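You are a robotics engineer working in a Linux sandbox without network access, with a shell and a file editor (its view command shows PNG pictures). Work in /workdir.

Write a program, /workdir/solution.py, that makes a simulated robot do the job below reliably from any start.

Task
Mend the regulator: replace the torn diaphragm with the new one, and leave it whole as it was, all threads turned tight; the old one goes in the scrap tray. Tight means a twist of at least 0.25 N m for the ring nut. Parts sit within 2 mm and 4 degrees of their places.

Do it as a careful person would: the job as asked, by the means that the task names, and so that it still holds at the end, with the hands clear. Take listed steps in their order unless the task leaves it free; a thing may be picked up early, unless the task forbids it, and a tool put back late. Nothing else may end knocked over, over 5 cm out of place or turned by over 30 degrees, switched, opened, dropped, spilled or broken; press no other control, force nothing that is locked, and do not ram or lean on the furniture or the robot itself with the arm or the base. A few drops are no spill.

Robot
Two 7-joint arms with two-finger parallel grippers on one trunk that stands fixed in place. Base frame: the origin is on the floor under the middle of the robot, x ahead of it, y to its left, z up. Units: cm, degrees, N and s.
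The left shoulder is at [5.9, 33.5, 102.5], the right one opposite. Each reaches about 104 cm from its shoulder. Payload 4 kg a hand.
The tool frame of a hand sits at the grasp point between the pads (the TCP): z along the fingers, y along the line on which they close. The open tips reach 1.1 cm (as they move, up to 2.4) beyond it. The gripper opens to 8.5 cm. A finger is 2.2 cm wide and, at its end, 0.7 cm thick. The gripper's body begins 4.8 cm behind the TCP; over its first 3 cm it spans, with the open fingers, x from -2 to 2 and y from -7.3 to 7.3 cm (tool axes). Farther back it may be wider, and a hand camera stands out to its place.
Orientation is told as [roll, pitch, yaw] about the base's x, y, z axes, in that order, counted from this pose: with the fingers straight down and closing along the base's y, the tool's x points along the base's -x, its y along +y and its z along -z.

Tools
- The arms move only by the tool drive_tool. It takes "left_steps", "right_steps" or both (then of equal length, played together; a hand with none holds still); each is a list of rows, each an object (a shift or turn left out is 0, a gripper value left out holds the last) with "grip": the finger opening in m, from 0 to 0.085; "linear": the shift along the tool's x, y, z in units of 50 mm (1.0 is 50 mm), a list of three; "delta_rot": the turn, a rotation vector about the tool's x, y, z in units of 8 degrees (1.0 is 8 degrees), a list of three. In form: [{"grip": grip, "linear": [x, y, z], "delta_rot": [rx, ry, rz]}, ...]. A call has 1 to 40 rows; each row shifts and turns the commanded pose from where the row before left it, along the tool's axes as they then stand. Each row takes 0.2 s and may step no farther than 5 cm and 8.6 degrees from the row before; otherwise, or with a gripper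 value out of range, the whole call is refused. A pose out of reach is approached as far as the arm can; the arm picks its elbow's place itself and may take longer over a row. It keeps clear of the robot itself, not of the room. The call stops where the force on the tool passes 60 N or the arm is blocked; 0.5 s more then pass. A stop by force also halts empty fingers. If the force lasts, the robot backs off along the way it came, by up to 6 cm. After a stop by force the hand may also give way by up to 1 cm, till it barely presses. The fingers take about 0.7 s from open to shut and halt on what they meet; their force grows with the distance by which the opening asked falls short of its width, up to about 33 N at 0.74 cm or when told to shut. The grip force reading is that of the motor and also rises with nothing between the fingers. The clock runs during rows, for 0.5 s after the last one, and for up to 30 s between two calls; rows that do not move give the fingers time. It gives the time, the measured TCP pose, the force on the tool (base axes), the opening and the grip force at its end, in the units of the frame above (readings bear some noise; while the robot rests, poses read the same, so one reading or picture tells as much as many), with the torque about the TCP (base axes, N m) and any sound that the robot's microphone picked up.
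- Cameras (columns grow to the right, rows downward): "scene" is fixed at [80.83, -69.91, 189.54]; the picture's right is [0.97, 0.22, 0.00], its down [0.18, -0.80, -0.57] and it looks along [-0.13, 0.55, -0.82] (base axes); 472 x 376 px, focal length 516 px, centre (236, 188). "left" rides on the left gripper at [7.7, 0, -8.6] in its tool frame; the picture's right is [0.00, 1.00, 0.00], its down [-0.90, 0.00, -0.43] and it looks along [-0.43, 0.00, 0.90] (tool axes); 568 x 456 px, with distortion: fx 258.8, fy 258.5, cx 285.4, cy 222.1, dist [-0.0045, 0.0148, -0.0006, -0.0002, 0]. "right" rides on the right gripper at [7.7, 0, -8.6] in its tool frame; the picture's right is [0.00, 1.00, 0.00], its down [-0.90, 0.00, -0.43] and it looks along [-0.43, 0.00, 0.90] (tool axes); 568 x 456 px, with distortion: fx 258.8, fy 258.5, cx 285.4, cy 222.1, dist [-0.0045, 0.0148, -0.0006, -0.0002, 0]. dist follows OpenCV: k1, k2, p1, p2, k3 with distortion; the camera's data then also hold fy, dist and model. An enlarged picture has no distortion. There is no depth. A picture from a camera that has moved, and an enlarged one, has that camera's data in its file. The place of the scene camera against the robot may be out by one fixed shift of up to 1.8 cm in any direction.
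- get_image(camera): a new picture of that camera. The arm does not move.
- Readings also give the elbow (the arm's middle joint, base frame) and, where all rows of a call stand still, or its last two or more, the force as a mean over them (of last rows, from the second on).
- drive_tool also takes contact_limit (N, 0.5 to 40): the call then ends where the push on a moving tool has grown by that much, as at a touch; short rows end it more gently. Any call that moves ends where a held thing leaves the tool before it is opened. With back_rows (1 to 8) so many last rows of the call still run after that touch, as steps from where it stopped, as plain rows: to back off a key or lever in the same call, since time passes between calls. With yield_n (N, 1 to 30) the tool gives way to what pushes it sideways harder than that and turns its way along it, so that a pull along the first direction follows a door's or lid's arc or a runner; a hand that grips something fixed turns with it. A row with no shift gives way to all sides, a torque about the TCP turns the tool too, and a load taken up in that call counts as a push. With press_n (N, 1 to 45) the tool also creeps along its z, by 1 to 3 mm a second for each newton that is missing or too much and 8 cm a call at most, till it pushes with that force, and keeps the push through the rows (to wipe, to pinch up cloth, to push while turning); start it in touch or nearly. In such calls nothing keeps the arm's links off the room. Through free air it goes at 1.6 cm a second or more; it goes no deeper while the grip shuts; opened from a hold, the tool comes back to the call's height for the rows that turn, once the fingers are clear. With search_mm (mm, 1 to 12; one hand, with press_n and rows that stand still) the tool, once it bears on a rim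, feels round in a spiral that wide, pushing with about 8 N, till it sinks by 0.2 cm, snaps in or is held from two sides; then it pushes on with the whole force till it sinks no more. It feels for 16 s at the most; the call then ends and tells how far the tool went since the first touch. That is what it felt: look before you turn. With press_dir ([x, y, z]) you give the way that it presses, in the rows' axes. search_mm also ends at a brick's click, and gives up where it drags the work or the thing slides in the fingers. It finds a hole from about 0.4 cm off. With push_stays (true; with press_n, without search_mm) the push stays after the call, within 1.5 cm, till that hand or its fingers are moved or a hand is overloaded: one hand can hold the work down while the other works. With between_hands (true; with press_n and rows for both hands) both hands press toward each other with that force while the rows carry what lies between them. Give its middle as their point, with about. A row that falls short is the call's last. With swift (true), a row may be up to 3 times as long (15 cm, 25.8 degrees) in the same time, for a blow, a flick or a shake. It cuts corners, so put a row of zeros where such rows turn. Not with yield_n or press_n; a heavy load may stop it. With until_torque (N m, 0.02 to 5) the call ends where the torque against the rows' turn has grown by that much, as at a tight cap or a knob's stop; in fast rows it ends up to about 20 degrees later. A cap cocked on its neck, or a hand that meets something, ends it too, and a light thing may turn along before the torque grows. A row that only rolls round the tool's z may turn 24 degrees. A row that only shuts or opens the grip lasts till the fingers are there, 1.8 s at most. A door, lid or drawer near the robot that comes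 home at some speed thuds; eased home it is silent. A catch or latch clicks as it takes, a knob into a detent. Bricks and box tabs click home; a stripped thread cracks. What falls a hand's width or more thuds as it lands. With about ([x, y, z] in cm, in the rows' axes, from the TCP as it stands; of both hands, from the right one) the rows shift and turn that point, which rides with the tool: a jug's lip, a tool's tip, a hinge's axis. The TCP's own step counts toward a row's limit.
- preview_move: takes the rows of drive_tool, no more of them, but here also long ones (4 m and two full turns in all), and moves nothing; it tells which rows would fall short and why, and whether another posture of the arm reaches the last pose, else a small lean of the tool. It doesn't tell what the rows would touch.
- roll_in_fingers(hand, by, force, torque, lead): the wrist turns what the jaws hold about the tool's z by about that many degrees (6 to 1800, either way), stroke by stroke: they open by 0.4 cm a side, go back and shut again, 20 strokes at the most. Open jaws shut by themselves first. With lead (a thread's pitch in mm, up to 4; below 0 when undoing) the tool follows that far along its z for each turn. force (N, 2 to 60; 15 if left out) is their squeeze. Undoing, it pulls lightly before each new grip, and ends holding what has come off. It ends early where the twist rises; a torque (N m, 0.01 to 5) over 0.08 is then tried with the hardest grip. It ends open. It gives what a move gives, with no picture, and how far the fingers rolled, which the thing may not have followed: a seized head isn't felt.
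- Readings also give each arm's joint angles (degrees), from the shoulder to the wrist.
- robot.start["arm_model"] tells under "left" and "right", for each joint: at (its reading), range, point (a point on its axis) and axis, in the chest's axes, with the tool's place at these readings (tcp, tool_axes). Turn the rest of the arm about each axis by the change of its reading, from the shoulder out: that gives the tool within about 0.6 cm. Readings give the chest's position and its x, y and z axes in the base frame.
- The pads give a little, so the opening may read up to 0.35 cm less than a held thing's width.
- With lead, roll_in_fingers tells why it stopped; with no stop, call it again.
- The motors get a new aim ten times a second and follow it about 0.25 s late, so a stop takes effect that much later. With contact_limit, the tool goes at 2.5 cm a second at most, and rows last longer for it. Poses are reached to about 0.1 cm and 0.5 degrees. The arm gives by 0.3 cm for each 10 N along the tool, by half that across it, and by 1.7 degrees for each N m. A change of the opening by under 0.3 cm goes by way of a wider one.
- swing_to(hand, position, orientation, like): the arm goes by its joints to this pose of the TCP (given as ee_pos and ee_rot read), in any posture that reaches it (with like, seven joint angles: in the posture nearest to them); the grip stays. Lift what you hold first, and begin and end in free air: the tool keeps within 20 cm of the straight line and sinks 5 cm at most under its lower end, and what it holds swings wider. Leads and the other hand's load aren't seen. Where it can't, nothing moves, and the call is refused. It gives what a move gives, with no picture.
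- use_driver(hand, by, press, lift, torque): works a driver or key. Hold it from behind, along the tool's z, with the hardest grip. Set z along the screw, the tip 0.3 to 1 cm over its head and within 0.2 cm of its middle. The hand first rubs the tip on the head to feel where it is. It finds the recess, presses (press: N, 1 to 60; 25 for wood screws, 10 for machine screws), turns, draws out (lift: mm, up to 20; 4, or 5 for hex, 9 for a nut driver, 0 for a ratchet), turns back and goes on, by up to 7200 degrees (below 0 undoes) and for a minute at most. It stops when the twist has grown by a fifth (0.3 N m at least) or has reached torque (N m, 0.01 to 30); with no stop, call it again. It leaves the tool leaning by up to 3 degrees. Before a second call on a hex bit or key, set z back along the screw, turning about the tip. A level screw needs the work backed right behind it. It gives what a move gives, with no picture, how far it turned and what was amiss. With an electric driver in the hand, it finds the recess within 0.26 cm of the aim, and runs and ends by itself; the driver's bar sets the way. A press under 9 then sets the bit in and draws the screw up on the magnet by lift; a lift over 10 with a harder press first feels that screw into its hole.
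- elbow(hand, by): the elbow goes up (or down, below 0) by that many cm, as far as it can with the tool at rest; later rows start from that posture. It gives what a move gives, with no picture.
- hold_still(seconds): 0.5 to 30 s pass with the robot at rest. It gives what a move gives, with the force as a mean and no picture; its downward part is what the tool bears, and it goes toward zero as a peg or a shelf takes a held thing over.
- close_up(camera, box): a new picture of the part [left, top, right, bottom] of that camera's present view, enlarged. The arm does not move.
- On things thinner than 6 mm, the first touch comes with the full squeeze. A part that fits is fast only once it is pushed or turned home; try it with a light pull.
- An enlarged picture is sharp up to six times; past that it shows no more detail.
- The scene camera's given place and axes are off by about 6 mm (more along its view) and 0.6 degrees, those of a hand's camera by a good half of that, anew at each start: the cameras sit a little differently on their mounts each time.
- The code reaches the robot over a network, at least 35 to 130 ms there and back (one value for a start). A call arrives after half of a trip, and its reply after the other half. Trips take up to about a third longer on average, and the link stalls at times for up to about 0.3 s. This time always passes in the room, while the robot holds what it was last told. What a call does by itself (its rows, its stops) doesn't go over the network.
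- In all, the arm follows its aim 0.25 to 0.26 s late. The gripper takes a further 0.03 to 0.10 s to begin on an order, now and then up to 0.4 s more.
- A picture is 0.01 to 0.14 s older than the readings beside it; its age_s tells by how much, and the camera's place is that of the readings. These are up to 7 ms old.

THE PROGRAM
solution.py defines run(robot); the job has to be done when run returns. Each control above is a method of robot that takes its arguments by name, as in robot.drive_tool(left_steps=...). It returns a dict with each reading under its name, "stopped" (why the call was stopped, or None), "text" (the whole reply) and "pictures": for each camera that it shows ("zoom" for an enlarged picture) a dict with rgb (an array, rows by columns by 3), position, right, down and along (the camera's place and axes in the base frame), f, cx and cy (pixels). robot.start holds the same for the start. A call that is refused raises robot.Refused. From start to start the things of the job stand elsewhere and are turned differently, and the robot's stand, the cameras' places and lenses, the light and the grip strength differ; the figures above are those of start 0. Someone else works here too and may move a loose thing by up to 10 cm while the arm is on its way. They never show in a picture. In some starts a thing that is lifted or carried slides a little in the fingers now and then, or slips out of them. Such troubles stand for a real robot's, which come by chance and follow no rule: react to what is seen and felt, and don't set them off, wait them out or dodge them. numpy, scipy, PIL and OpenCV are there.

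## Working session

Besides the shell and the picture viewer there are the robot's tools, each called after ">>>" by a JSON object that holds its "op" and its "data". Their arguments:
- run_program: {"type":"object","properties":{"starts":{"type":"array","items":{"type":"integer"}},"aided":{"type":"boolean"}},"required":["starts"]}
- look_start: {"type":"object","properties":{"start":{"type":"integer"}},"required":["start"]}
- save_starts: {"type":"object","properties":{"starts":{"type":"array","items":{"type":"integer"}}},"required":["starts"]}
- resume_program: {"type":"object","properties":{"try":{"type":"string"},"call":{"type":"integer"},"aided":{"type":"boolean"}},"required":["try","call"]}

Start 0 reads:
t: 0.0
left_ee_pos: [42.53, 17.48, 107.47]
left_ee_rot: [0.0, 0.0, 0.0]
left_ft_force: [0.6, 0.1, 0.0]
left_wrist_torque: [0.02, -0.03, -0.01]
left_finger_gap: 8.52
left_gripper_force: 0.0
left_joint angles: [-6.0, 15.5, -38.1, 86.6, 9.6, 81.2, 147.4]
left_elbow: [16.6, 35.01, 143.2]
right_ee_pos: [46.71, -27.79, 106.43]
right_ee_rot: [0.0, 0.0, 0.0]
right_ft_force: [0.0, -0.2, 1.1]
right_wrist_torque: [0.01, 0.02, -0.02]
right_finger_gap: 8.52
right_gripper_force: 0.0
right_joint angles: [-38.8, 30.9, -75.7, 85.4, 29.9, 86.6, 143.4]
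right_elbow: [21.92, -46.9, 139.01]
chest position: [-0.01, -0.02, 102.47]
chest axes: [[1.0, 0.0002, 0.0], [-0.0002, 1.0, 0.0], [0.0, 0.0, 1.0]]
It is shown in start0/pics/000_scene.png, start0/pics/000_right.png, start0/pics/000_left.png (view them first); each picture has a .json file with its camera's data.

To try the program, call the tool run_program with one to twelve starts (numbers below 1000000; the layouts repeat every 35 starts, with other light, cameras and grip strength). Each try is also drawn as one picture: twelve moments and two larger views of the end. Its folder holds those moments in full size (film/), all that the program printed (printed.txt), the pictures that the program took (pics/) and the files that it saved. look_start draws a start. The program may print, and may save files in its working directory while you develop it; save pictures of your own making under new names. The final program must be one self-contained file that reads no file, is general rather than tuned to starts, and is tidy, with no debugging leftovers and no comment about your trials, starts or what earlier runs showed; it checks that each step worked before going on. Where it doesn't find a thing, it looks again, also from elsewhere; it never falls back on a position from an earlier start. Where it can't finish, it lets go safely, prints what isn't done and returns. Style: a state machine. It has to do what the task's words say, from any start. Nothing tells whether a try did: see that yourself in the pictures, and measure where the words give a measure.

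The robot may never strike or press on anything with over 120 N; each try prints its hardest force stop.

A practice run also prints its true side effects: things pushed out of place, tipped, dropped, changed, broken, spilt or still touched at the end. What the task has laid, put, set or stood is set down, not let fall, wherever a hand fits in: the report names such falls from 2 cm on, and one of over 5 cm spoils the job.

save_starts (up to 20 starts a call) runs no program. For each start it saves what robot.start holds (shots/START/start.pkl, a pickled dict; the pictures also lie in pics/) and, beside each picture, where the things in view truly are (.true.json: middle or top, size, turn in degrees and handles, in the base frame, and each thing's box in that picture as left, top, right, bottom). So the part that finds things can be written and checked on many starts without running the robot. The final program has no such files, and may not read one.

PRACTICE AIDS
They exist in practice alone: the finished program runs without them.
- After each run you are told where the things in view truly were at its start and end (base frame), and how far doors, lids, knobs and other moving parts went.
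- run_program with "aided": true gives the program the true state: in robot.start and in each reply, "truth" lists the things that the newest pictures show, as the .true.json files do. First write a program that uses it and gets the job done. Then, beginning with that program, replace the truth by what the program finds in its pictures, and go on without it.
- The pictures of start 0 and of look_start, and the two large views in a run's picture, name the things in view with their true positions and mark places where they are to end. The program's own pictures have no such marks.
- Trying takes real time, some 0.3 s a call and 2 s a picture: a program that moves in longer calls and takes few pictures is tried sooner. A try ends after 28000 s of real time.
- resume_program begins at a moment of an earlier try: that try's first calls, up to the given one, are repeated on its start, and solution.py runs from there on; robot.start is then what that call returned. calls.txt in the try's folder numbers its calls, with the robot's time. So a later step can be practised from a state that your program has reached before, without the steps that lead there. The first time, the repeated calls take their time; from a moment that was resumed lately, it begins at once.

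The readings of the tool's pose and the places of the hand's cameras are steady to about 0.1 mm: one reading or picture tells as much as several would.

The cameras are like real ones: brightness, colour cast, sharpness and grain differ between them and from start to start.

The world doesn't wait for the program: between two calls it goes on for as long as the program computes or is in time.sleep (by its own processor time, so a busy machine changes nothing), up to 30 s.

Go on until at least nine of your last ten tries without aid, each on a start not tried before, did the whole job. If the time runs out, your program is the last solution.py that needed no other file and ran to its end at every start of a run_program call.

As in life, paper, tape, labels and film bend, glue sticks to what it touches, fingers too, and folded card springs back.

```bash
cd /workdir; ls -laR . | head -50; for f in start0/pics/*.json; do echo $f; cat $f; echo; done; nproc; free -g; python3 -V
```

```text
.:
total 16
drwxr-xr-x  4 agent agent 4096 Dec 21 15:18 .
drwxr-xr-x 22 root  root  4096 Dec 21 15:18 ..
drwxr-xr-x  2 agent agent 4096 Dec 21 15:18 pics
drwxr-xr-x  3 agent agent 4096 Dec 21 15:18 start0

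./pics:
total 8
drwxr-xr-x 2 agent agent 4096 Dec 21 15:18 .
drwxr-xr-x 4 agent agent 4096 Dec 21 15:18 ..

./start0:
total 12
drwxr-xr-x 3 agent agent 4096 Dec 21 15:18 .
drwxr-xr-x 4 agent agent 4096 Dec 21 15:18 ..
drwxr-xr-x 2 agent agent 4096 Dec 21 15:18 pics

./start0/pics:
total 880
drwxr-xr-x 2 agent agent   4096 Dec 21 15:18 .
drwxr-xr-x 3 agent agent   4096 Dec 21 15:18 ..
-rw-r--r-- 1 agent agent    273 Jan  1  1970 000_left.json
-rw-r--r-- 1 agent agent 316016 Jan  1  1970 000_left.png
-rw-r--r-- 1 agent agent    271 Jan  1  1970 000_right.json
-rw-r--r-- 1 agent agent 312944 Jan  1  1970 000_right.png
-rw-r--r-- 1 agent agent    195 Jan  1  1970 000_scene.json
-rw-r--r-- 1 agent agent 245364 Jan  1  1970 000_scene.png
start0/pics/000_left.json
{"position": [34.81, 17.53, 116.15], "right": [-0.0013, 1.0, -0.0005], "down": [0.9031, 0.0013, 0.4294], "along": [0.4294, 0.0001, -0.9031], "f": 258.8, "cx": 285.4, "cy": 222.1, "fy": 258.5, "dist": [-0.0045, 0.0148, -0.0006, -0.0002, 0], "model": "radial", "age_s": 0.04}
start0/pics/000_right.json
{"position": [38.98, -27.84, 115.01], "right": [-0.0007, 1.0, -0.0003], "down": [0.9028, 0.0007, 0.43], "along": [0.43, 0.0001, -0.9028], "f": 258.8, "cx": 285.4, "cy": 222.1, "fy": 258.5, "dist": [-0.0045, 0.0148, -0.0006, -0.0002, 0], "model": "radial", "age_s": 0.029}
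start0/pics/000_scene.json
{"position": [80.83, -69.91, 189.54], "right": [0.975, 0.2223, 0.0], "down": [0.1828, -0.8021, -0.5686], "along": [-0.1264, 0.5544, -0.8226], "f": 516.5, "cx": 236.0, "cy": 188.0, "age_s": 0.023}
2
               total        used        free      shared  buff/cache   available
Mem:               3           0           3           0           0           3
Swap:              0           0           0
Python 3.13.15
```

View /workdir/start0/pics/000_scene.png

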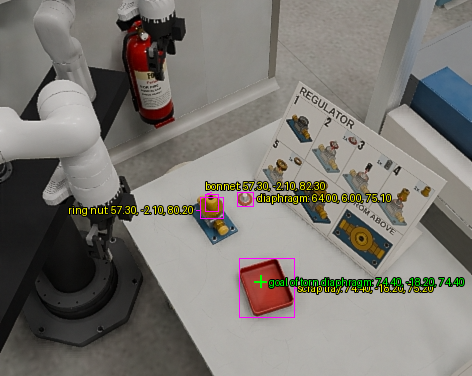

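View /workdir/start0/pics/000_right.png

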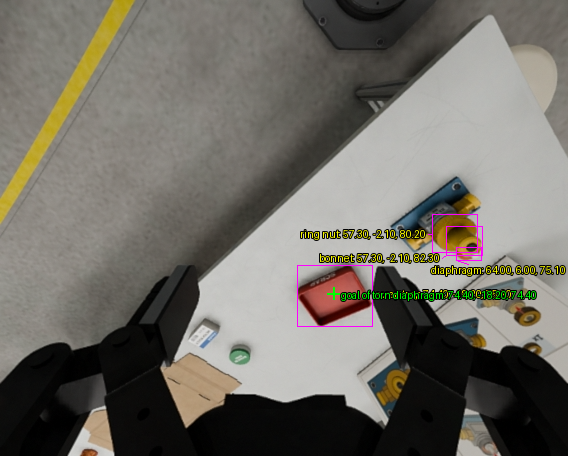

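View /workdir/start0/pics/000_left.png

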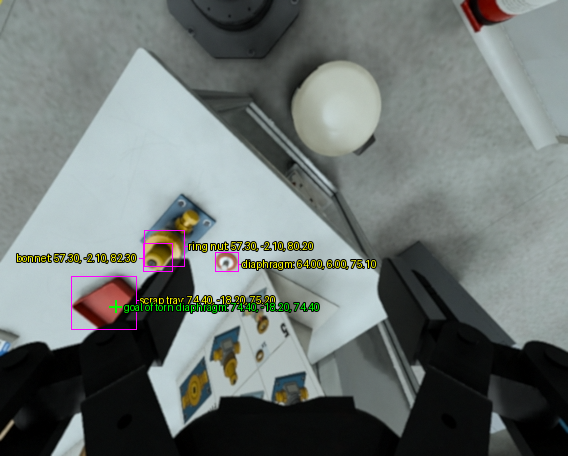

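>>> {"op": "save_starts", "data": {"starts": [0,1,2,3,4,5,6,7,8,9,10,11,12,13,14,15,16,17,18,19]}}

```text
shots/0: start.pkl, pics/000_scene.true.json, pics/000_right.true.json, pics/000_left.true.json
shots/1: start.pkl, pics/000_scene.true.json, pics/000_right.true.json, pics/000_left.true.json
shots/2: start.pkl, pics/000_scene.true.json, pics/000_right.true.json, pics/000_left.true.json
shots/3: start.pkl, pics/000_scene.true.json, pics/000_right.true.json, pics/000_left.true.json
shots/4: start.pkl, pics/000_scene.true.json, pics/000_right.true.json, pics/000_left.true.json
shots/5: start.pkl, pics/000_scene.true.json, pics/000_right.true.json, pics/000_left.true.json
shots/6: start.pkl, pics/000_scene.true.json, pics/000_right.true.json, pics/000_left.true.json
shots/7: start.pkl, pics/000_scene.true.json, pics/000_right.true.json, pics/000_left.true.json
shots/8: start.pkl, pics/000_scene.true.json, pics/000_right.true.json, pics/000_left.true.json
shots/9: start.pkl, pics/000_scene.true.json, pics/000_right.true.json, pics/000_left.true.json
shots/10: start.pkl, pics/000_scene.true.json, pics/000_right.true.json, pics/000_left.true.json
shots/11: start.pkl, pics/000_scene.true.json, pics/000_right.true.json, pics/000_left.true.json
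shots/12: start.pkl, pics/000_scene.true.json, pics/000_right.true.json, pics/000_left.true.json
shots/13: start.pkl, pics/000_scene.true.json, pics/000_right.true.json, pics/000_left.true.json
shots/14: start.pkl, pics/000_scene.true.json, pics/000_right.true.json, pics/000_left.true.json
shots/15: start.pkl, pics/000_scene.true.json, pics/000_right.true.json, pics/000_left.true.json
shots/16: start.pkl, pics/000_scene.true.json, pics/000_right.true.json, pics/000_left.true.json
shots/17: start.pkl, pics/000_scene.true.json, pics/000_right.true.json, pics/000_left.true.json
shots/18: start.pkl, pics/000_scene.true.json, pics/000_right.true.json, pics/000_left.true.json
shots/19: start.pkl, pics/000_scene.true.json, pics/000_right.true.json, pics/000_left.true.json
```

```bash
cd /workdir; cat > solution.py <<'EOF'
import numpy as np
def run(robot):
    print({k:(v if k!='pictures' else list(v)) for k,v in robot.start.items()})
    print([a for a in dir(robot) if not a.startswith('_')])
    for box in ([250,70,450,290],[265,90,345,170],[320,120,420,210],[260,150,340,230],[325,190,420,280],[180,180,270,260]):
        r=robot.close_up(camera='scene',box=box)
        print(r['text'])
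        print({k:v for k,v in r['pictures']['zoom'].items() if k!='rgb'}, r['pictures']['zoom']['rgb'].shape)
EOF
```

```text
(no output)
```

>>> {"op": "run_program", "data": {"starts": [0], "aided": true}}

```text
start 0: the program ran to its end; ended at 1 s after 6 calls; force stops 0; side effects: none; picture: runs/002_start0/film.png
truly, at the start (base frame, cm): diaphragm middle [64.0, 6.0, 75.1], turned -63.0 degrees; bonnet middle [57.3, -2.1, 82.3], turned -45.0 degrees; ring nut middle [57.3, -2.1, 80.2], turned -45.0 degrees; scrap tray top [74.4, -18.2, 74.4], turned -59.0 degrees; scrap tray middle [74.4, -18.2, 75.2], turned -59.0 degrees
truly, at the end (base frame, cm): diaphragm middle [64.0, 6.0, 75.1], turned -63.0 degrees; bonnet middle [57.3, -2.1, 82.3], turned -45.0 degrees; ring nut middle [57.3, -2.1, 80.2], turned -45.0 degrees; scrap tray top [74.4, -18.2, 74.4], turned -59.0 degrees; scrap tray middle [74.4, -18.2, 75.2], turned -59.0 degrees
]}, 'right': {'at': [-38.8, 30.94, -75.72, 85.41, 29.95, 86.65, 143.4], 'range': [[-175.0, 175.0], [-126.0, 126.0], [-175.0, 175.0], [2.0, 145.0], [-175.0, 175.0], [-117.0, 117.0], [-175.0, 175.0]], 'point': [[6.0, -33.0, -12.84], [5.66, -33.42, 0.0], [13.69, -40.69, 18.04], [21.81, -47.02, 36.41], [38.2, -34.16, 35.52], [46.69, -27.84, 34.91], [46.69, -27.82, 18.16]], 'axis': [[0.0, 0.0, 1.0], [0.6266, 0.7794, 0.0], [-0.4007, 0.3222, -0.8577], [-0.4933, 0.713, 0.4983], [-0.8017, -0.595, 0.0577], [-0.596, 0.803, -0.0001], [-0.0007, -0.0003, 1.0]], 'slides': [False, False, False, False, False, False, False], 'tcp': [46.7, -27.82, 3.96], 'tool_axes': [[-1.0, 0.0004, -0.0007], [0.0004, 1.0, 0.0003], [0.0007, 0.0003, -1.0]]}}}
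['Refused', 'start']
1.71 times; it has an f, cx and cy of its own
{'position': array([ 80.83, -69.91, 189.54]), 'right': array([0.975 , 0.2223, 0.    ]), 'down': array([ 0.1828, -0.8021, -0.5686]), 'along': array([-0.1264,  0.5544, -0.8226]), 'f': 882.8, 'cx': 68.7, 'cy': 201.7, 'age_s': 0.023} (376, 472, 3)
4.70 times; it has an f, cx and cy of its own
{'position': array([ 80.83, -69.91, 189.54]), 'right': array([0.975 , 0.2223, 0.    ]), 'down': array([ 0.1828, -0.8021, -0.5686]), 'along': array([-0.1264,  0.5544, -0.8226]), 'f': 2427.7, 'cx': -88.3, 'cy': 460.6, 'age_s': 0.043} (376, 472, 3)
4.18 times; it has an f, cx and cy of its own
{'position': array([ 80.83, -69.91, 189.54]), 'right': array([0.975 , 0.2223, 0.    ]), 'down': array([ 0.1828, -0.8021, -0.5686]), 'along': array([-0.1264,  0.5544, -0.8226]), 'f': 2157.9, 'cx': -323.8, 'cy': 284.1, 'age_s': 0.02} (376, 472, 3)
4.70 times; it has an f, cx and cy of its own
{'position': array([ 80.83, -69.91, 189.54]), 'right': array([0.975 , 0.2223, 0.    ]), 'down': array([ 0.1828, -0.8021, -0.5686]), 'along': array([-0.1264,  0.5544, -0.8226]), 'f': 2427.7, 'cx': -64.8, 'cy': 178.6, 'age_s': 0.03} (376, 472, 3)
4.18 times; it has an f, cx and cy of its own
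{'position': array([ 80.83, -69.91, 189.54]), 'right': array([0.975 , 0.2223, 0.    ]), 'down': array([ 0.1828, -0.8021, -0.5686]), 'along': array([-0.1264,  0.5544, -0.8226]), 'f': 2157.9, 'cx': -334.3, 'cy': -8.4, 'age_s': 0.04} (376, 472, 3)
4.70 times; it has an f, cx and cy of its own
{'position': array([ 80.83, -69.91, 189.54]), 'right': array([0.975 , 0.2223, 0.    ]), 'down': array([ 0.1828, -0.8021, -0.5686]), 'along': array([-0.1264,  0.5544, -0.8226]), 'f': 2427.7, 'cx': 287.7, 'cy': 37.6, 'age_s': 0.05} (376, 472, 3)
```

```bash
cd /workdir; ls -R runs; cat runs/002_start0/printed.txt | head -c 6000; cat runs/002_start0/calls.txt; cat shots/0/pics/000_scene.true.json
```

```text
runs:
002_start0

runs/002_start0:
calls.txt
film
film.png
pics
printed.txt
solution.py

runs/002_start0/film:
00_0s.png
01_0s.png
02_0s.png
03_0s.png
04_0s.png
05_0s.png
06_1s.png
07_1s.png
08_1s.png
09_1s.png
10_1s.png
11_1s.png

runs/002_start0/pics:
000_left.json
000_left.png
000_right.json
000_right.png
000_scene.json
000_scene.png
001_zoom.json
001_zoom.png
002_zoom.json
002_zoom.png
003_zoom.json
003_zoom.png
004_zoom.json
004_zoom.png
005_zoom.json
005_zoom.png
006_zoom.json
006_zoom.png
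{'stopped': None, 'text': 't: 0.0\nleft_ee_pos: [42.53, 17.48, 107.47]\nleft_ee_rot: [0.0, 0.0, 0.0]\nleft_ft_force: [0.6, 0.1, 0.0]\nleft_wrist_torque: [0.02, -0.03, -0.01]\nleft_finger_gap: 8.52\nleft_gripper_force: 0.0\nleft_joint angles: [-6.0, 15.5, -38.1, 86.6, 9.6, 81.2, 147.4]\nleft_elbow: [16.6, 35.01, 143.2]\nright_ee_pos: [46.71, -27.79, 106.43]\nright_ee_rot: [0.0, 0.0, 0.0]\nright_ft_force: [0.0, -0.2, 1.1]\nright_wrist_torque: [0.01, 0.02, -0.02]\nright_finger_gap: 8.52\nright_gripper_force: 0.0\nright_joint angles: [-38.8, 30.9, -75.7, 85.4, 29.9, 86.6, 143.4]\nright_elbow: [21.92, -46.9, 139.01]\nchest position: [-0.01, -0.02, 102.47]\nchest axes: [[1.0, 0.0002, 0.0], [-0.0002, 1.0, 0.0], [0.0, 0.0, 1.0]]', 't': 0.0, 'left_ee_pos': [42.53, 17.48, 107.47], 'left_ee_rot': [0.0, 0.0, 0.0], 'left_ft_force': [0.6, 0.1, 0.0], 'left_wrist_torque': [0.02, -0.03, -0.01], 'left_finger_gap': 8.52, 'left_gripper_force': 0.0, 'left_joint angles': [-6.0, 15.5, -38.1, 86.6, 9.6, 81.2, 147.4], 'left_elbow': [16.6, 35.01, 143.2], 'right_ee_pos': [46.71, -27.79, 106.43], 'right_ee_rot': [0.0, 0.0, 0.0], 'right_ft_force': [0.0, -0.2, 1.1], 'right_wrist_torque': [0.01, 0.02, -0.02], 'right_finger_gap': 8.52, 'right_gripper_force': 0.0, 'right_joint angles': [-38.8, 30.9, -75.7, 85.4, 29.9, 86.6, 143.4], 'right_elbow': [21.92, -46.9, 139.01], 'chest position': [-0.01, -0.02, 102.47], 'chest axes': [[1.0, 0.0002, 0.0], [-0.0002, 1.0, 0.0], [0.0, 0.0, 1.0]], 'truth': [{'name': 'diaphragm', 'centre': [64.0, 6.0, 75.1], 'size': [4.2, 4.2, 2.3], 'yaw': -63.0, 'tilt': 0, 'foot_top_z': [74.0, 76.3]}, {'name': 'bonnet', 'centre': [57.3, -2.1, 82.3], 'size': [4.2, 4.2, 4.7], 'yaw': -45.0, 'tilt': 0, 'foot_top_z': [79.9, 84.6]}, {'name': 'ring nut', 'centre': [57.3, -2.1, 80.2], 'size':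 [5.7, 5.7, 1.6], 'yaw': -45.0, 'tilt': 0, 'foot_top_z': [79.4, 81.0]}, {'name': 'scrap tray', 'top': [74.4, -18.2, 74.4], 'size': [11.4, 9.4], 'yaw': -59.0}, {'name': 'scrap tray', 'centre': [74.4, -18.2, 75.2], 'size': [12.0, 10.0, 2.5], 'yaw': -59.0, 'tilt': 0, 'foot_top_z': [74.0, 76.5]}], 'pictures': ['scene', 'right', 'left'], 'arm_model': {'left': {'at': [-5.95, 15.45, -38.11, 86.63, 9.58, 81.22, 147.36], 'range': [[-175.0, 175.0], [-126.0, 126.0], [-175.0, 175.0], [2.0, 145.0], [-175.0, 175.0], [-117.0, 117.0], [-175.0, 175.0]], 'point': [[6.0, 33.0, -12.84], [5.94, 33.53, 0.0], [11.45, 34.75, 20.28], [16.7, 34.79, 40.66], [33.73, 23.15, 37.58], [42.54, 17.49, 35.97], [42.53, 17.48, 19.22]], 'axis': [[0.0, 0.0, -1.0], [-0.1037, 0.9946, 0.0], [0.265, 0.0276, 0.9639], [0.5101, 0.8443, -0.1644], [0.8324, -0.5327, -0.1527], [0.539, 0.8423, 0.0001], [0.0001, 0.0001, -1.0]], 'slides': [False, False, False, False, False, False, False], 'tcp': [42.53, 17.48, 5.02], 'tool_axes': [[-1.0, -0.0004, -0.0001], [-0.0004, 1.0, 0.0001], [0.0001, 0.0001, -1.0]]}, 'right': {'at': [-38.8, 30.94, -75.72, 85.41, 29.95, 86.65, 143.4], 'range': [[-175.0, 175.0], [-126.0, 126.0], [-175.0, 175.0], [2.0, 145.0], [-175.0, 175.0], [-117.0, 117.0], [-175.0, 175.0]], 'point': [[6.0, -33.0, -12.84], [5.66, -33.42, 0.0], [13.69, -40.69, 18.04], [21.81, -47.02, 36.41], [38.2, -34.16, 35.52], [46.69, -27.84, 34.91], [46.69, -27.82, 18.16]], 'axis': [[0.0, 0.0, 1.0], [0.6266, 0.7794, 0.0], [-0.4007, 0.3222, -0.8577], [-0.4933, 0.713, 0.4983], [-0.8017, -0.595, 0.0577], [-0.596, 0.803, -0.0001], [-0.0007, -0.0003, 1.0]], 'slides': [False, False, False, False, False, False, False], 'tcp': [46.7, -27.82, 3.96], 'tool_axes': [[-1.0, 0.0004, -0.0007], [0.0004, 1.0, 0.0003], [0.0007, 0.0003, -1.0]]}}}
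['Refused', 'start']
1.71 times; it has an f, cx and cy of its own
{'position': array([ 80.83, -69.91, 189.54]), 'right': array([0.975 , 0.2223, 0.    ]), 'down': array([ 0.1828, -0.8021, -0.5686]), 'along': array([-0.1264,  0.5544, -0.8226]), 'f': 882.8, 'cx': 68.7, 'cy': 201.7, 'age_s': 0.023} (376, 472, 3)
4.70 times; it has an f, cx and cy of its own
{'position': array([ 80.83, -69.91, 189.54]), 'right': array([0.975 , 0.2223, 0.    ]), 'down': array([ 0.1828, -0.8021, -0.5686]), 'along': array([-0.1264,  0.5544, -0.8226]), 'f': 2427.7, 'cx': -88.3, 'cy': 460.6, 'age_s': 0.043} (376, 472, 3)
4.18 times; it has an f, cx and cy of its own
{'position': array([ 80.83, -69.91, 189.54]), 'right': array([0.975 , 0.2223, 0.    ]), 'down': array([ 0.1828, -0.8021, -0.5686]), 'along': array([-0.1264,  0.5544, -0.8226]), 'f': 2157.9, 'cx': -323.8, 'cy': 284.1, 'age_s': 0.02} (376, 472, 3)
4.70 times; it has an f, cx and cy of its own
{'position': array([ 80.83, -69.91, 189.54]), 'right': array([0.975 , 0.2223, 0.    ]), 'down': array([ 0.1828, -0.8021, -0.5686]), 'along': array([-0.1264,  0.5544, -0.8226]), 'f': 2427.7, 'cx': -64.8, 'cy': 178.6, 'age_s': 0.03} (376, 472, 3)
4.18 times; it has an f, cx and cy of its own
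{'position': array([ 80.83, -69.91, 189.54]), 'right': array([0.975 , 0.2223, 0.    ]), 'down': array([ 0.1828, -0.8021, -0.5686]), 'along': array([-0.1264,  0.5544, -0.8226]), 'f': 2157.9, 'cx': -334.3, 'cy': -8.4, 'age_s': 0.04} (376, 472, 3)
4.70 times; it has an f, cx and cy of its own
{'position': array([ 80.83, -69.91, 189.54]), 'right': array([0.975 , 0.2223, 0.    ]), 'down': array([ 0.1828, -0.8021, -0.5686]), 'along': array([-0.1264,  0.5544, -0.8226]), 'f': 2427.7, 'cx': 287.7, 'cy': 37.6, 'age_s': 0.05} (376, 472, 3)
1 0.1 s close_up
2 0.2 s close_up
3 0.3 s close_up
4 0.4 s close_up
5 0.6 s close_up
6 0.7 s close_up
{"time_s": 0.0, "things": [{"name": "diaphragm", "centre": [64.0, 6.0, 75.1], "size": [4.2, 4.2, 2.3], "yaw": -63.0, "tilt": 0, "foot_top_z": [74.0, 76.3], "box": [237, 192, 253, 206]}, {"name": "bonnet", "centre": [57.3, -2.1, 82.3], "size": [4.2, 4.2, 4.7], "yaw": -45.0, "tilt": 0, "foot_top_z": [79.9, 84.6], "box": [205, 194, 218, 211]}, {"name": "ring nut", "centre": [57.3, -2.1, 80.2], "size": [5.7, 5.7, 1.6], "yaw": -45.0, "tilt": 0, "foot_top_z": [79.4, 81.0], "box": [200, 197, 223, 218]}, {"name": "scrap tray", "top": [74.4, -18.2, 74.4], "size": [11.4, 9.4], "yaw": -59.0}, {"name": "scrap tray", "centre": [74.4, -18.2, 75.2], "size": [12.0, 10.0, 2.5], "yaw": -59.0, "tilt": 0, "foot_top_z": [74.0, 76.5], "box": [239, 258, 294, 317]}]}
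```

```bash
cd /workdir; mkdir -p tmp; cat > mont.py <<'EOF'
import sys, cv2, numpy as np
def mont(files, out, cols=2, scale=1.0, label=True):
    ims=[]
    for f in files:
        im=cv2.imread(f) if isinstance(f,str) else f
        if scale!=1: im=cv2.resize(im,None,fx=scale,fy=scale,interpolation=cv2.INTER_CUBIC if scale>1 else cv2.INTER_AREA)
        if label and isinstance(f,str):
            im=im.copy(); cv2.putText(im,f[-28:],(3,12),0,0.4,(0,255,0),1)
        ims.append(im)
    h=max(i.shape[0] for i in ims); w=max(i.shape[1] for i in ims)
    rows=(len(ims)+cols-1)//cols
    M=np.zeros((rows*h,cols*w,3),np.uint8)
    for k,i in enumerate(ims):
        M[k//cols*h:k//cols*h+i.shape[0],k%cols*w:k%cols*w+i.shape[1]]=i
    cv2.imwrite(out,M)
if __name__=='__main__':
    mont(sys.argv[4:],sys.argv[1],int(sys.argv[2]),float(sys.argv[3]))
EOF
python3 mont.py tmp/a.png 3 1.3 runs/002_start0/pics/00[1-6]_zoom.png
```

```text
(no output)
```

View /workdir/tmp/a.png

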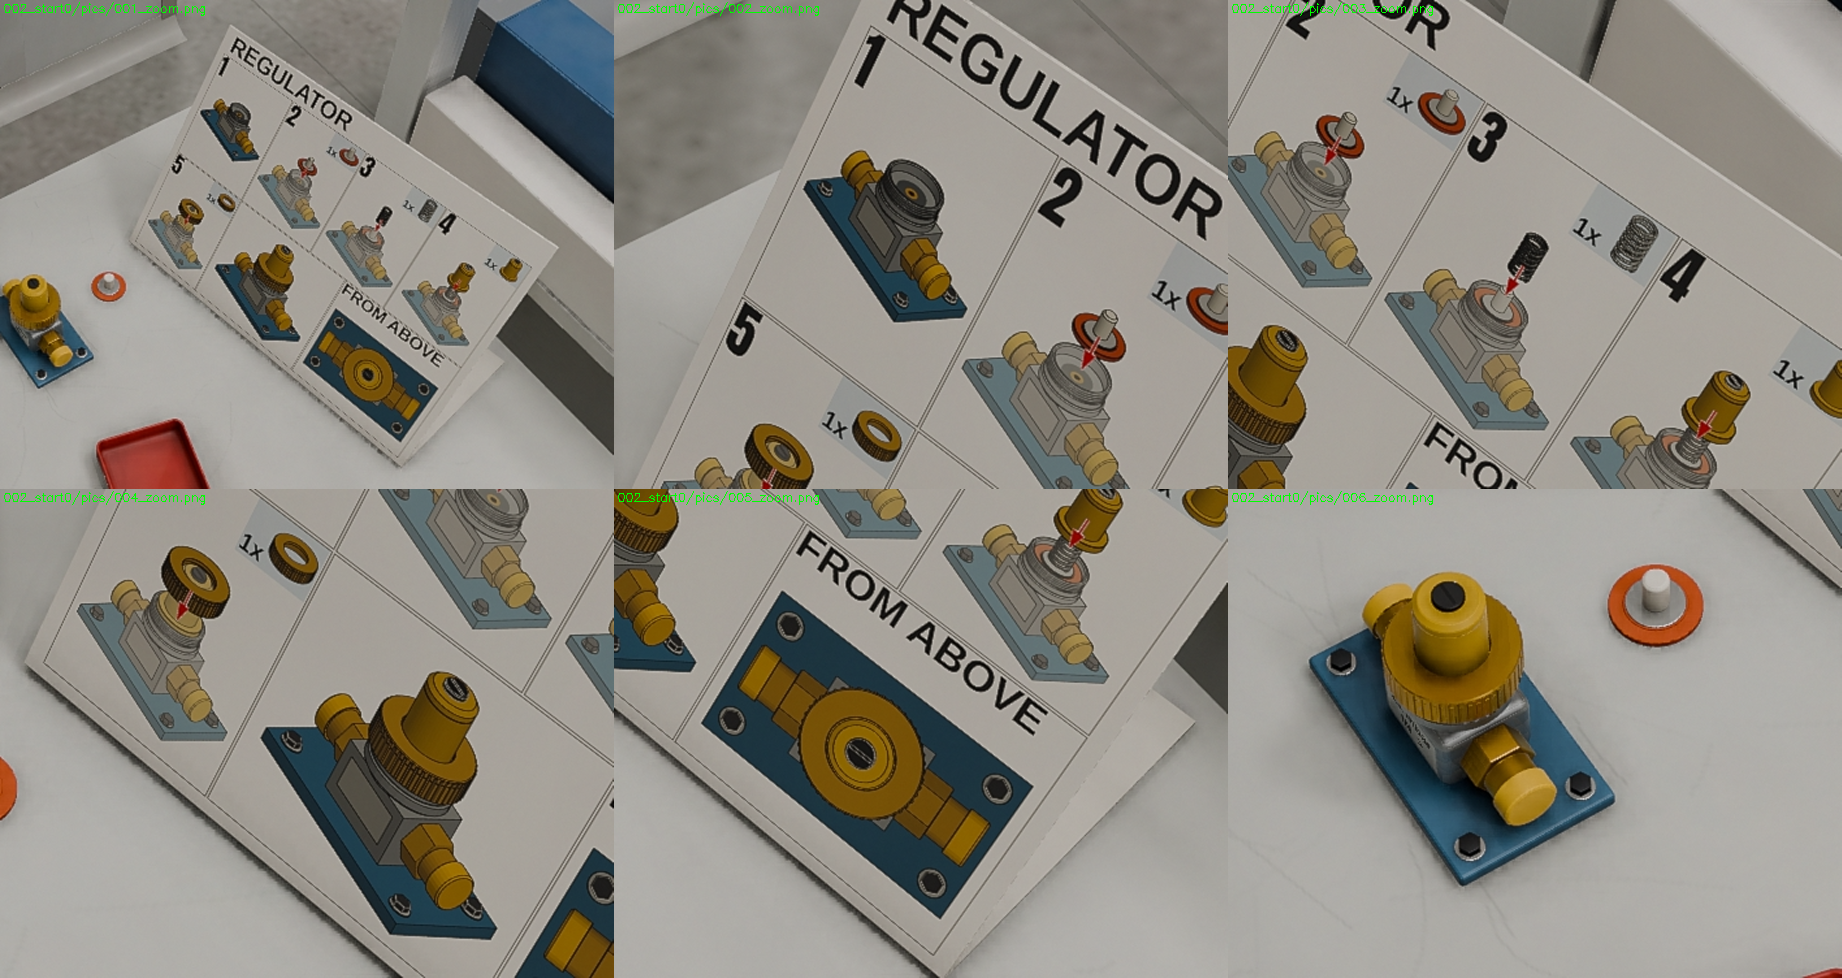

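```bash
cd /workdir; python3 mont.py tmp/a.png 4 1 $(for i in $(seq 0 19); do echo shots/$i/pics/000_scene.png; done); python3 - <<'EOF'
import json,pickle
for i in range(20):
    s=pickle.load(open(f'shots/{i}/start.pkl','rb'))
    T={}
    for c in ('scene','left','right'):
        for t in json.load(open(f'shots/{i}/pics/000_{c}.true.json'))['things']:
            if 'centre' in t: T[t['name']]=t
    print(i, s['left_ee_pos'], s['right_ee_pos'], s['chest position'], s['pictures']['scene']['position'], s['pictures']['scene']['f'])
    for n,t in T.items(): print('    ',n,t['centre'],t['size'],t['yaw'],t['foot_top_z'])
EOF
```

```text
0 [42.53, 17.48, 107.47] [46.71, -27.79, 106.43] [-0.01, -0.02, 102.47] [ 80.83 -69.91 189.54] 516.5
     diaphragm [64.0, 6.0, 75.1] [4.2, 4.2, 2.3] -63.0 [74.0, 76.3]
     bonnet [57.3, -2.1, 82.3] [4.2, 4.2, 4.7] -45.0 [79.9, 84.6]
     ring nut [57.3, -2.1, 80.2] [5.7, 5.7, 1.6] -45.0 [79.4, 81.0]
     scrap tray [74.4, -18.2, 75.2] [12.0, 10.0, 2.5] -59.0 [74.0, 76.5]
1 [43.86, 61.12, 104.5] [37.43, 3.88, 100.16] [0.0, -0.0, 102.48] [112.24  12.42 153.42] 424.9
     diaphragm [61.1, 32.2, 75.1] [4.2, 4.2, 2.3] -88.0 [74.0, 76.3]
     bonnet [47.0, 44.0, 82.3] [4.2, 4.2, 4.7] 0.0 [79.9, 84.6]
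     ring nut [47.0, 44.0, 80.2] [5.7, 5.7, 1.6] 0.0 [79.4, 81.0]
     regulator leaflet [62.0, 72.3, 87.3] [42.0, 19.3, 26.5] 14.0 [74.0, 100.5]
     scrap tray [70.6, 49.5, 75.2] [12.0, 10.0, 2.5] 21.0 [74.0, 76.5]
2 [44.84, 10.19, 105.87] [38.87, -24.56, 111.06] [0.0, -0.0, 102.48] [ 68.66 -64.76 155.3 ] 475.1
     diaphragm [67.4, -20.6, 75.1] [4.2, 4.2, 2.3] 65.0 [74.0, 76.3]
     bonnet [57.3, -2.1, 82.3] [4.2, 4.2, 4.7] -45.0 [79.9, 84.6]
     ring nut [57.3, -2.1, 80.2] [5.7, 5.7, 1.6] -45.0 [79.4, 81.0]
3 [49.05, 23.43, 104.42] [41.56, -19.68, 107.34] [0.01, -0.0, 102.47] [ 66.52 -68.45 152.58] 498.9
     diaphragm [59.1, 16.6, 75.1] [4.2, 4.2, 2.3] -38.0 [74.0, 76.3]
     bonnet [64.3, 4.9, 82.3] [4.2, 4.2, 4.7] -45.0 [79.9, 84.6]
     ring nut [64.3, 4.9, 80.2] [5.7, 5.7, 1.6] -45.0 [79.4, 81.0]
4 [42.12, 18.44, 109.54] [41.69, -19.42, 107.07] [-0.02, -0.0, 102.48] [ -9.06   3.02 188.02] 516.5
     diaphragm [66.2, -6.8, 75.1] [4.2, 4.2, 2.3] 107.0 [74.0, 76.3]
     bonnet [64.3, 4.9, 82.3] [4.2, 4.2, 4.7] -45.0 [79.9, 84.6]
     ring nut [64.3, 4.9, 80.2] [5.7, 5.7, 1.6] -45.0 [79.4, 81.0]
5 [51.75, 16.62, 103.02] [50.07, -21.16, 102.8] [0.0, 0.0, 102.46] [ 71.28 -86.23 172.82] 516.5
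     diaphragm [71.0, -20.5, 75.1] [4.2, 4.2, 2.3] -146.0 [74.0, 76.3]
     bonnet [64.3, 5.0, 82.3] [4.2, 4.2, 4.7] -45.0 [79.9, 84.6]
     ring nut [64.3, 5.0, 80.2] [5.7, 5.7, 1.6] -45.0 [79.4, 81.0]
     scrap tray [77.6, -7.6, 75.2] [12.0, 10.0, 2.5] -44.0 [74.0, 76.5]
6 [43.3, 15.44, 111.09] [40.96, -20.91, 110.53] [-0.02, -0.01, 102.48] [ 86.49 -74.28 144.94] 443.3
     diaphragm [67.0, -15.9, 75.1] [4.2, 4.2, 2.3] -137.0 [74.0, 76.3]
     bonnet [64.3, 4.9, 82.3] [4.2, 4.2, 4.7] -45.0 [79.9, 84.6]
     ring nut [64.3, 4.9, 80.2] [5.7, 5.7, 1.6] -45.0 [79.4, 81.0]
7 [44.53, 11.55, 108.17] [41.44, -19.92, 108.38] [0.01, 0.01, 102.48] [  97.87 -101.43  149.86] 516.5
     diaphragm [55.6, -9.5, 75.1] [4.2, 4.2, 2.3] 0.0 [74.0, 76.3]
     bonnet [60.8, 1.4, 82.3] [4.2, 4.2, 4.7] -45.0 [79.9, 84.6]
     ring nut [60.8, 1.4, 80.2] [5.7, 5.7, 1.6] -45.0 [79.4, 81.0]
     scrap tray [70.8, -15.8, 75.2] [12.0, 10.0, 2.5] -51.0 [74.0, 76.5]
8 [51.54, 17.23, 103.05] [43.81, -14.02, 108.4] [0.0, 0.01, 102.47] [ 80.48 -62.72 156.07] 496.1
     diaphragm [69.0, -19.0, 75.1] [4.2, 4.2, 2.3] -146.0 [74.0, 76.3]
     bonnet [64.3, 4.9, 82.3] [4.2, 4.2, 4.7] -45.0 [79.9, 84.6]
     ring nut [64.3, 4.9, 80.2] [5.7, 5.7, 1.6] -45.0 [79.4, 81.0]
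     scrap tray [77.4, -4.8, 75.2] [12.0, 10.0, 2.5] -132.0 [74.0, 76.5]
9 [41.49, 19.8, 107.62] [40.91, -21.01, 111.29] [-0.01, 0.01, 102.49] [ 56.82 -64.52 147.98] 516.5
     diaphragm [71.8, 1.0, 75.1] [4.2, 4.2, 2.3] -152.0 [74.0, 76.3]
     bonnet [60.8, 1.4, 82.3] [4.2, 4.2, 4.7] -45.0 [79.9, 84.6]
     ring nut [60.8, 1.4, 80.2] [5.7, 5.7, 1.6] -45.0 [79.4, 81.0]
10 [51.02, 18.73, 102.54] [49.89, -21.65, 102.3] [-0.01, -0.01, 102.49] [ -5.91   8.81 135.57] 516.5
     diaphragm [56.7, -1.3, 75.1] [4.2, 4.2, 2.3] 156.0 [74.0, 76.3]
     bonnet [64.3, 5.0, 82.3] [4.2, 4.2, 4.7] -45.0 [79.9, 84.6]
     ring nut [64.3, 5.0, 80.2] [5.7, 5.7, 1.6] -45.0 [79.4, 81.0]
     scrap tray [75.5, -20.5, 75.2] [12.0, 10.0, 2.5] -82.0 [74.0, 76.5]
11 [43.77, 14.02, 107.23] [39.5, -23.6, 110.84] [-0.01, 0.01, 102.49] [ -8.37   8.4  133.16] 516.5
     diaphragm [57.6, -10.3, 75.1] [4.2, 4.2, 2.3] 19.0 [74.0, 76.3]
     bonnet [60.8, 1.4, 82.3] [4.2, 4.2, 4.7] -45.0 [79.9, 84.6]
     ring nut [60.8, 1.4, 80.2] [5.7, 5.7, 1.6] -45.0 [79.4, 81.0]
12 [42.15, 18.33, 109.35] [43.87, -13.8, 110.16] [0.01, 0.01, 102.48] [107.73 -64.21 179.26] 516.5
     diaphragm [84.3, -7.6, 75.1] [4.2, 4.2, 2.3] 163.0 [74.0, 76.3]
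     bonnet [64.3, 5.0, 82.3] [4.2, 4.2, 4.7] -45.0 [79.9, 84.6]
     ring nut [64.3, 5.0, 80.2] [5.7, 5.7, 1.6] -45.0 [79.4, 81.0]
     scrap tray [61.2, -6.6, 75.2] [12.0, 10.0, 2.5] 152.0 [74.0, 76.5]
13 [42.81, 16.84, 106.37] [41.73, -19.3, 107.89] [0.01, 0.01, 102.48] [ -9.28   9.61 136.54] 516.5
     diaphragm [67.9, 16.2, 75.1] [4.2, 4.2, 2.3] -125.0 [74.0, 76.3]
     bonnet [64.3, 4.9, 82.3] [4.2, 4.2, 4.7] -45.0 [79.9, 84.6]
     ring nut [64.3, 4.9, 80.2] [5.7, 5.7, 1.6] -45.0 [79.4, 81.0]
14 [39.35, 48.8, 111.52] [36.95, 7.16, 105.47] [0.01, -0.01, 102.48] [ 94.    14.34 158.42] 475.8
     diaphragm [65.5, 31.2, 75.1] [4.2, 4.2, 2.3] -144.0 [74.0, 76.3]
     bonnet [47.0, 44.0, 82.3] [4.2, 4.2, 4.7] 0.0 [79.9, 84.6]
     ring nut [47.0, 44.0, 80.2] [5.7, 5.7, 1.6] 0.0 [79.4, 81.0]
     regulator leaflet [51.2, 71.2, 87.3] [42.0, 19.3, 26.5] -1.0 [74.0, 100.5]
     scrap tray [61.9, 48.2, 75.2] [12.0, 10.0, 2.5] 143.0 [74.0, 76.5]
15 [38.12, 49.78, 111.48] [37.59, 1.95, 102.29] [-0.01, 0.0, 102.47] [131.82  11.27 193.26] 516.5
     diaphragm [67.1, 33.1, 75.1] [4.2, 4.2, 2.3] 69.0 [74.0, 76.3]
     bonnet [52.0, 44.0, 82.3] [4.2, 4.2, 4.7] 0.0 [79.9, 84.6]
     ring nut [52.0, 44.0, 80.2] [5.7, 5.7, 1.6] 0.0 [79.4, 81.0]
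16 [42.99, 16.31, 112.34] [47.99, -25.54, 102.43] [0.01, -0.01, 102.5] [ 48.15 -67.66 141.75] 466.3
     diaphragm [62.6, -14.0, 75.1] [4.2, 4.2, 2.3] -176.0 [74.0, 76.3]
     bonnet [60.8, 1.4, 82.3] [4.2, 4.2, 4.7] -45.0 [79.9, 84.6]
     ring nut [60.8, 1.4, 80.2] [5.7, 5.7, 1.6] -45.0 [79.4, 81.0]
     scrap tray [73.9, -20.9, 75.2] [12.0, 10.0, 2.5] 172.0 [74.0, 76.5]
17 [41.66, 19.46, 113.08] [47.59, -26.24, 105.43] [0.01, -0.01, 102.48] [ 76.78 -75.   141.62] 454.1
     diaphragm [75.7, -22.9, 75.1] [4.2, 4.2, 2.3] -90.0 [74.0, 76.3]
     bonnet [64.3, 5.0, 82.3] [4.2, 4.2, 4.7] -45.0 [79.9, 84.6]
     ring nut [64.3, 5.0, 80.2] [5.7, 5.7, 1.6] -45.0 [79.4, 81.0]
18 [48.74, 24.13, 104.9] [49.32, -22.83, 103.38] [0.0, -0.0, 102.5] [-41.27  13.33 152.35] 516.5
     diaphragm [61.8, -5.6, 75.1] [4.2, 4.2, 2.3] -25.0 [74.0, 76.3]
     bonnet [64.3, 5.0, 82.3] [4.2, 4.2, 4.7] -45.0 [79.9, 84.6]
     ring nut [64.3, 5.0, 80.2] [5.7, 5.7, 1.6] -45.0 [79.4, 81.0]
     scrap tray [74.2, -20.6, 75.2] [12.0, 10.0, 2.5] -56.0 [74.0, 76.5]
19 [48.52, 24.47, 103.92] [43.13, -15.95, 112.47] [-0.0, 0.0, 102.49] [-30.7   22.33 162.44] 516.5
     diaphragm [71.8, -10.2, 75.1] [4.2, 4.2, 2.3] -136.0 [74.0, 76.3]
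     bonnet [64.3, 5.0, 82.3] [4.2, 4.2, 4.7] -45.0 [79.9, 84.6]
     ring nut [64.3, 5.0, 80.2] [5.7, 5.7, 1.6] -45.0 [79.4, 81.0]
```

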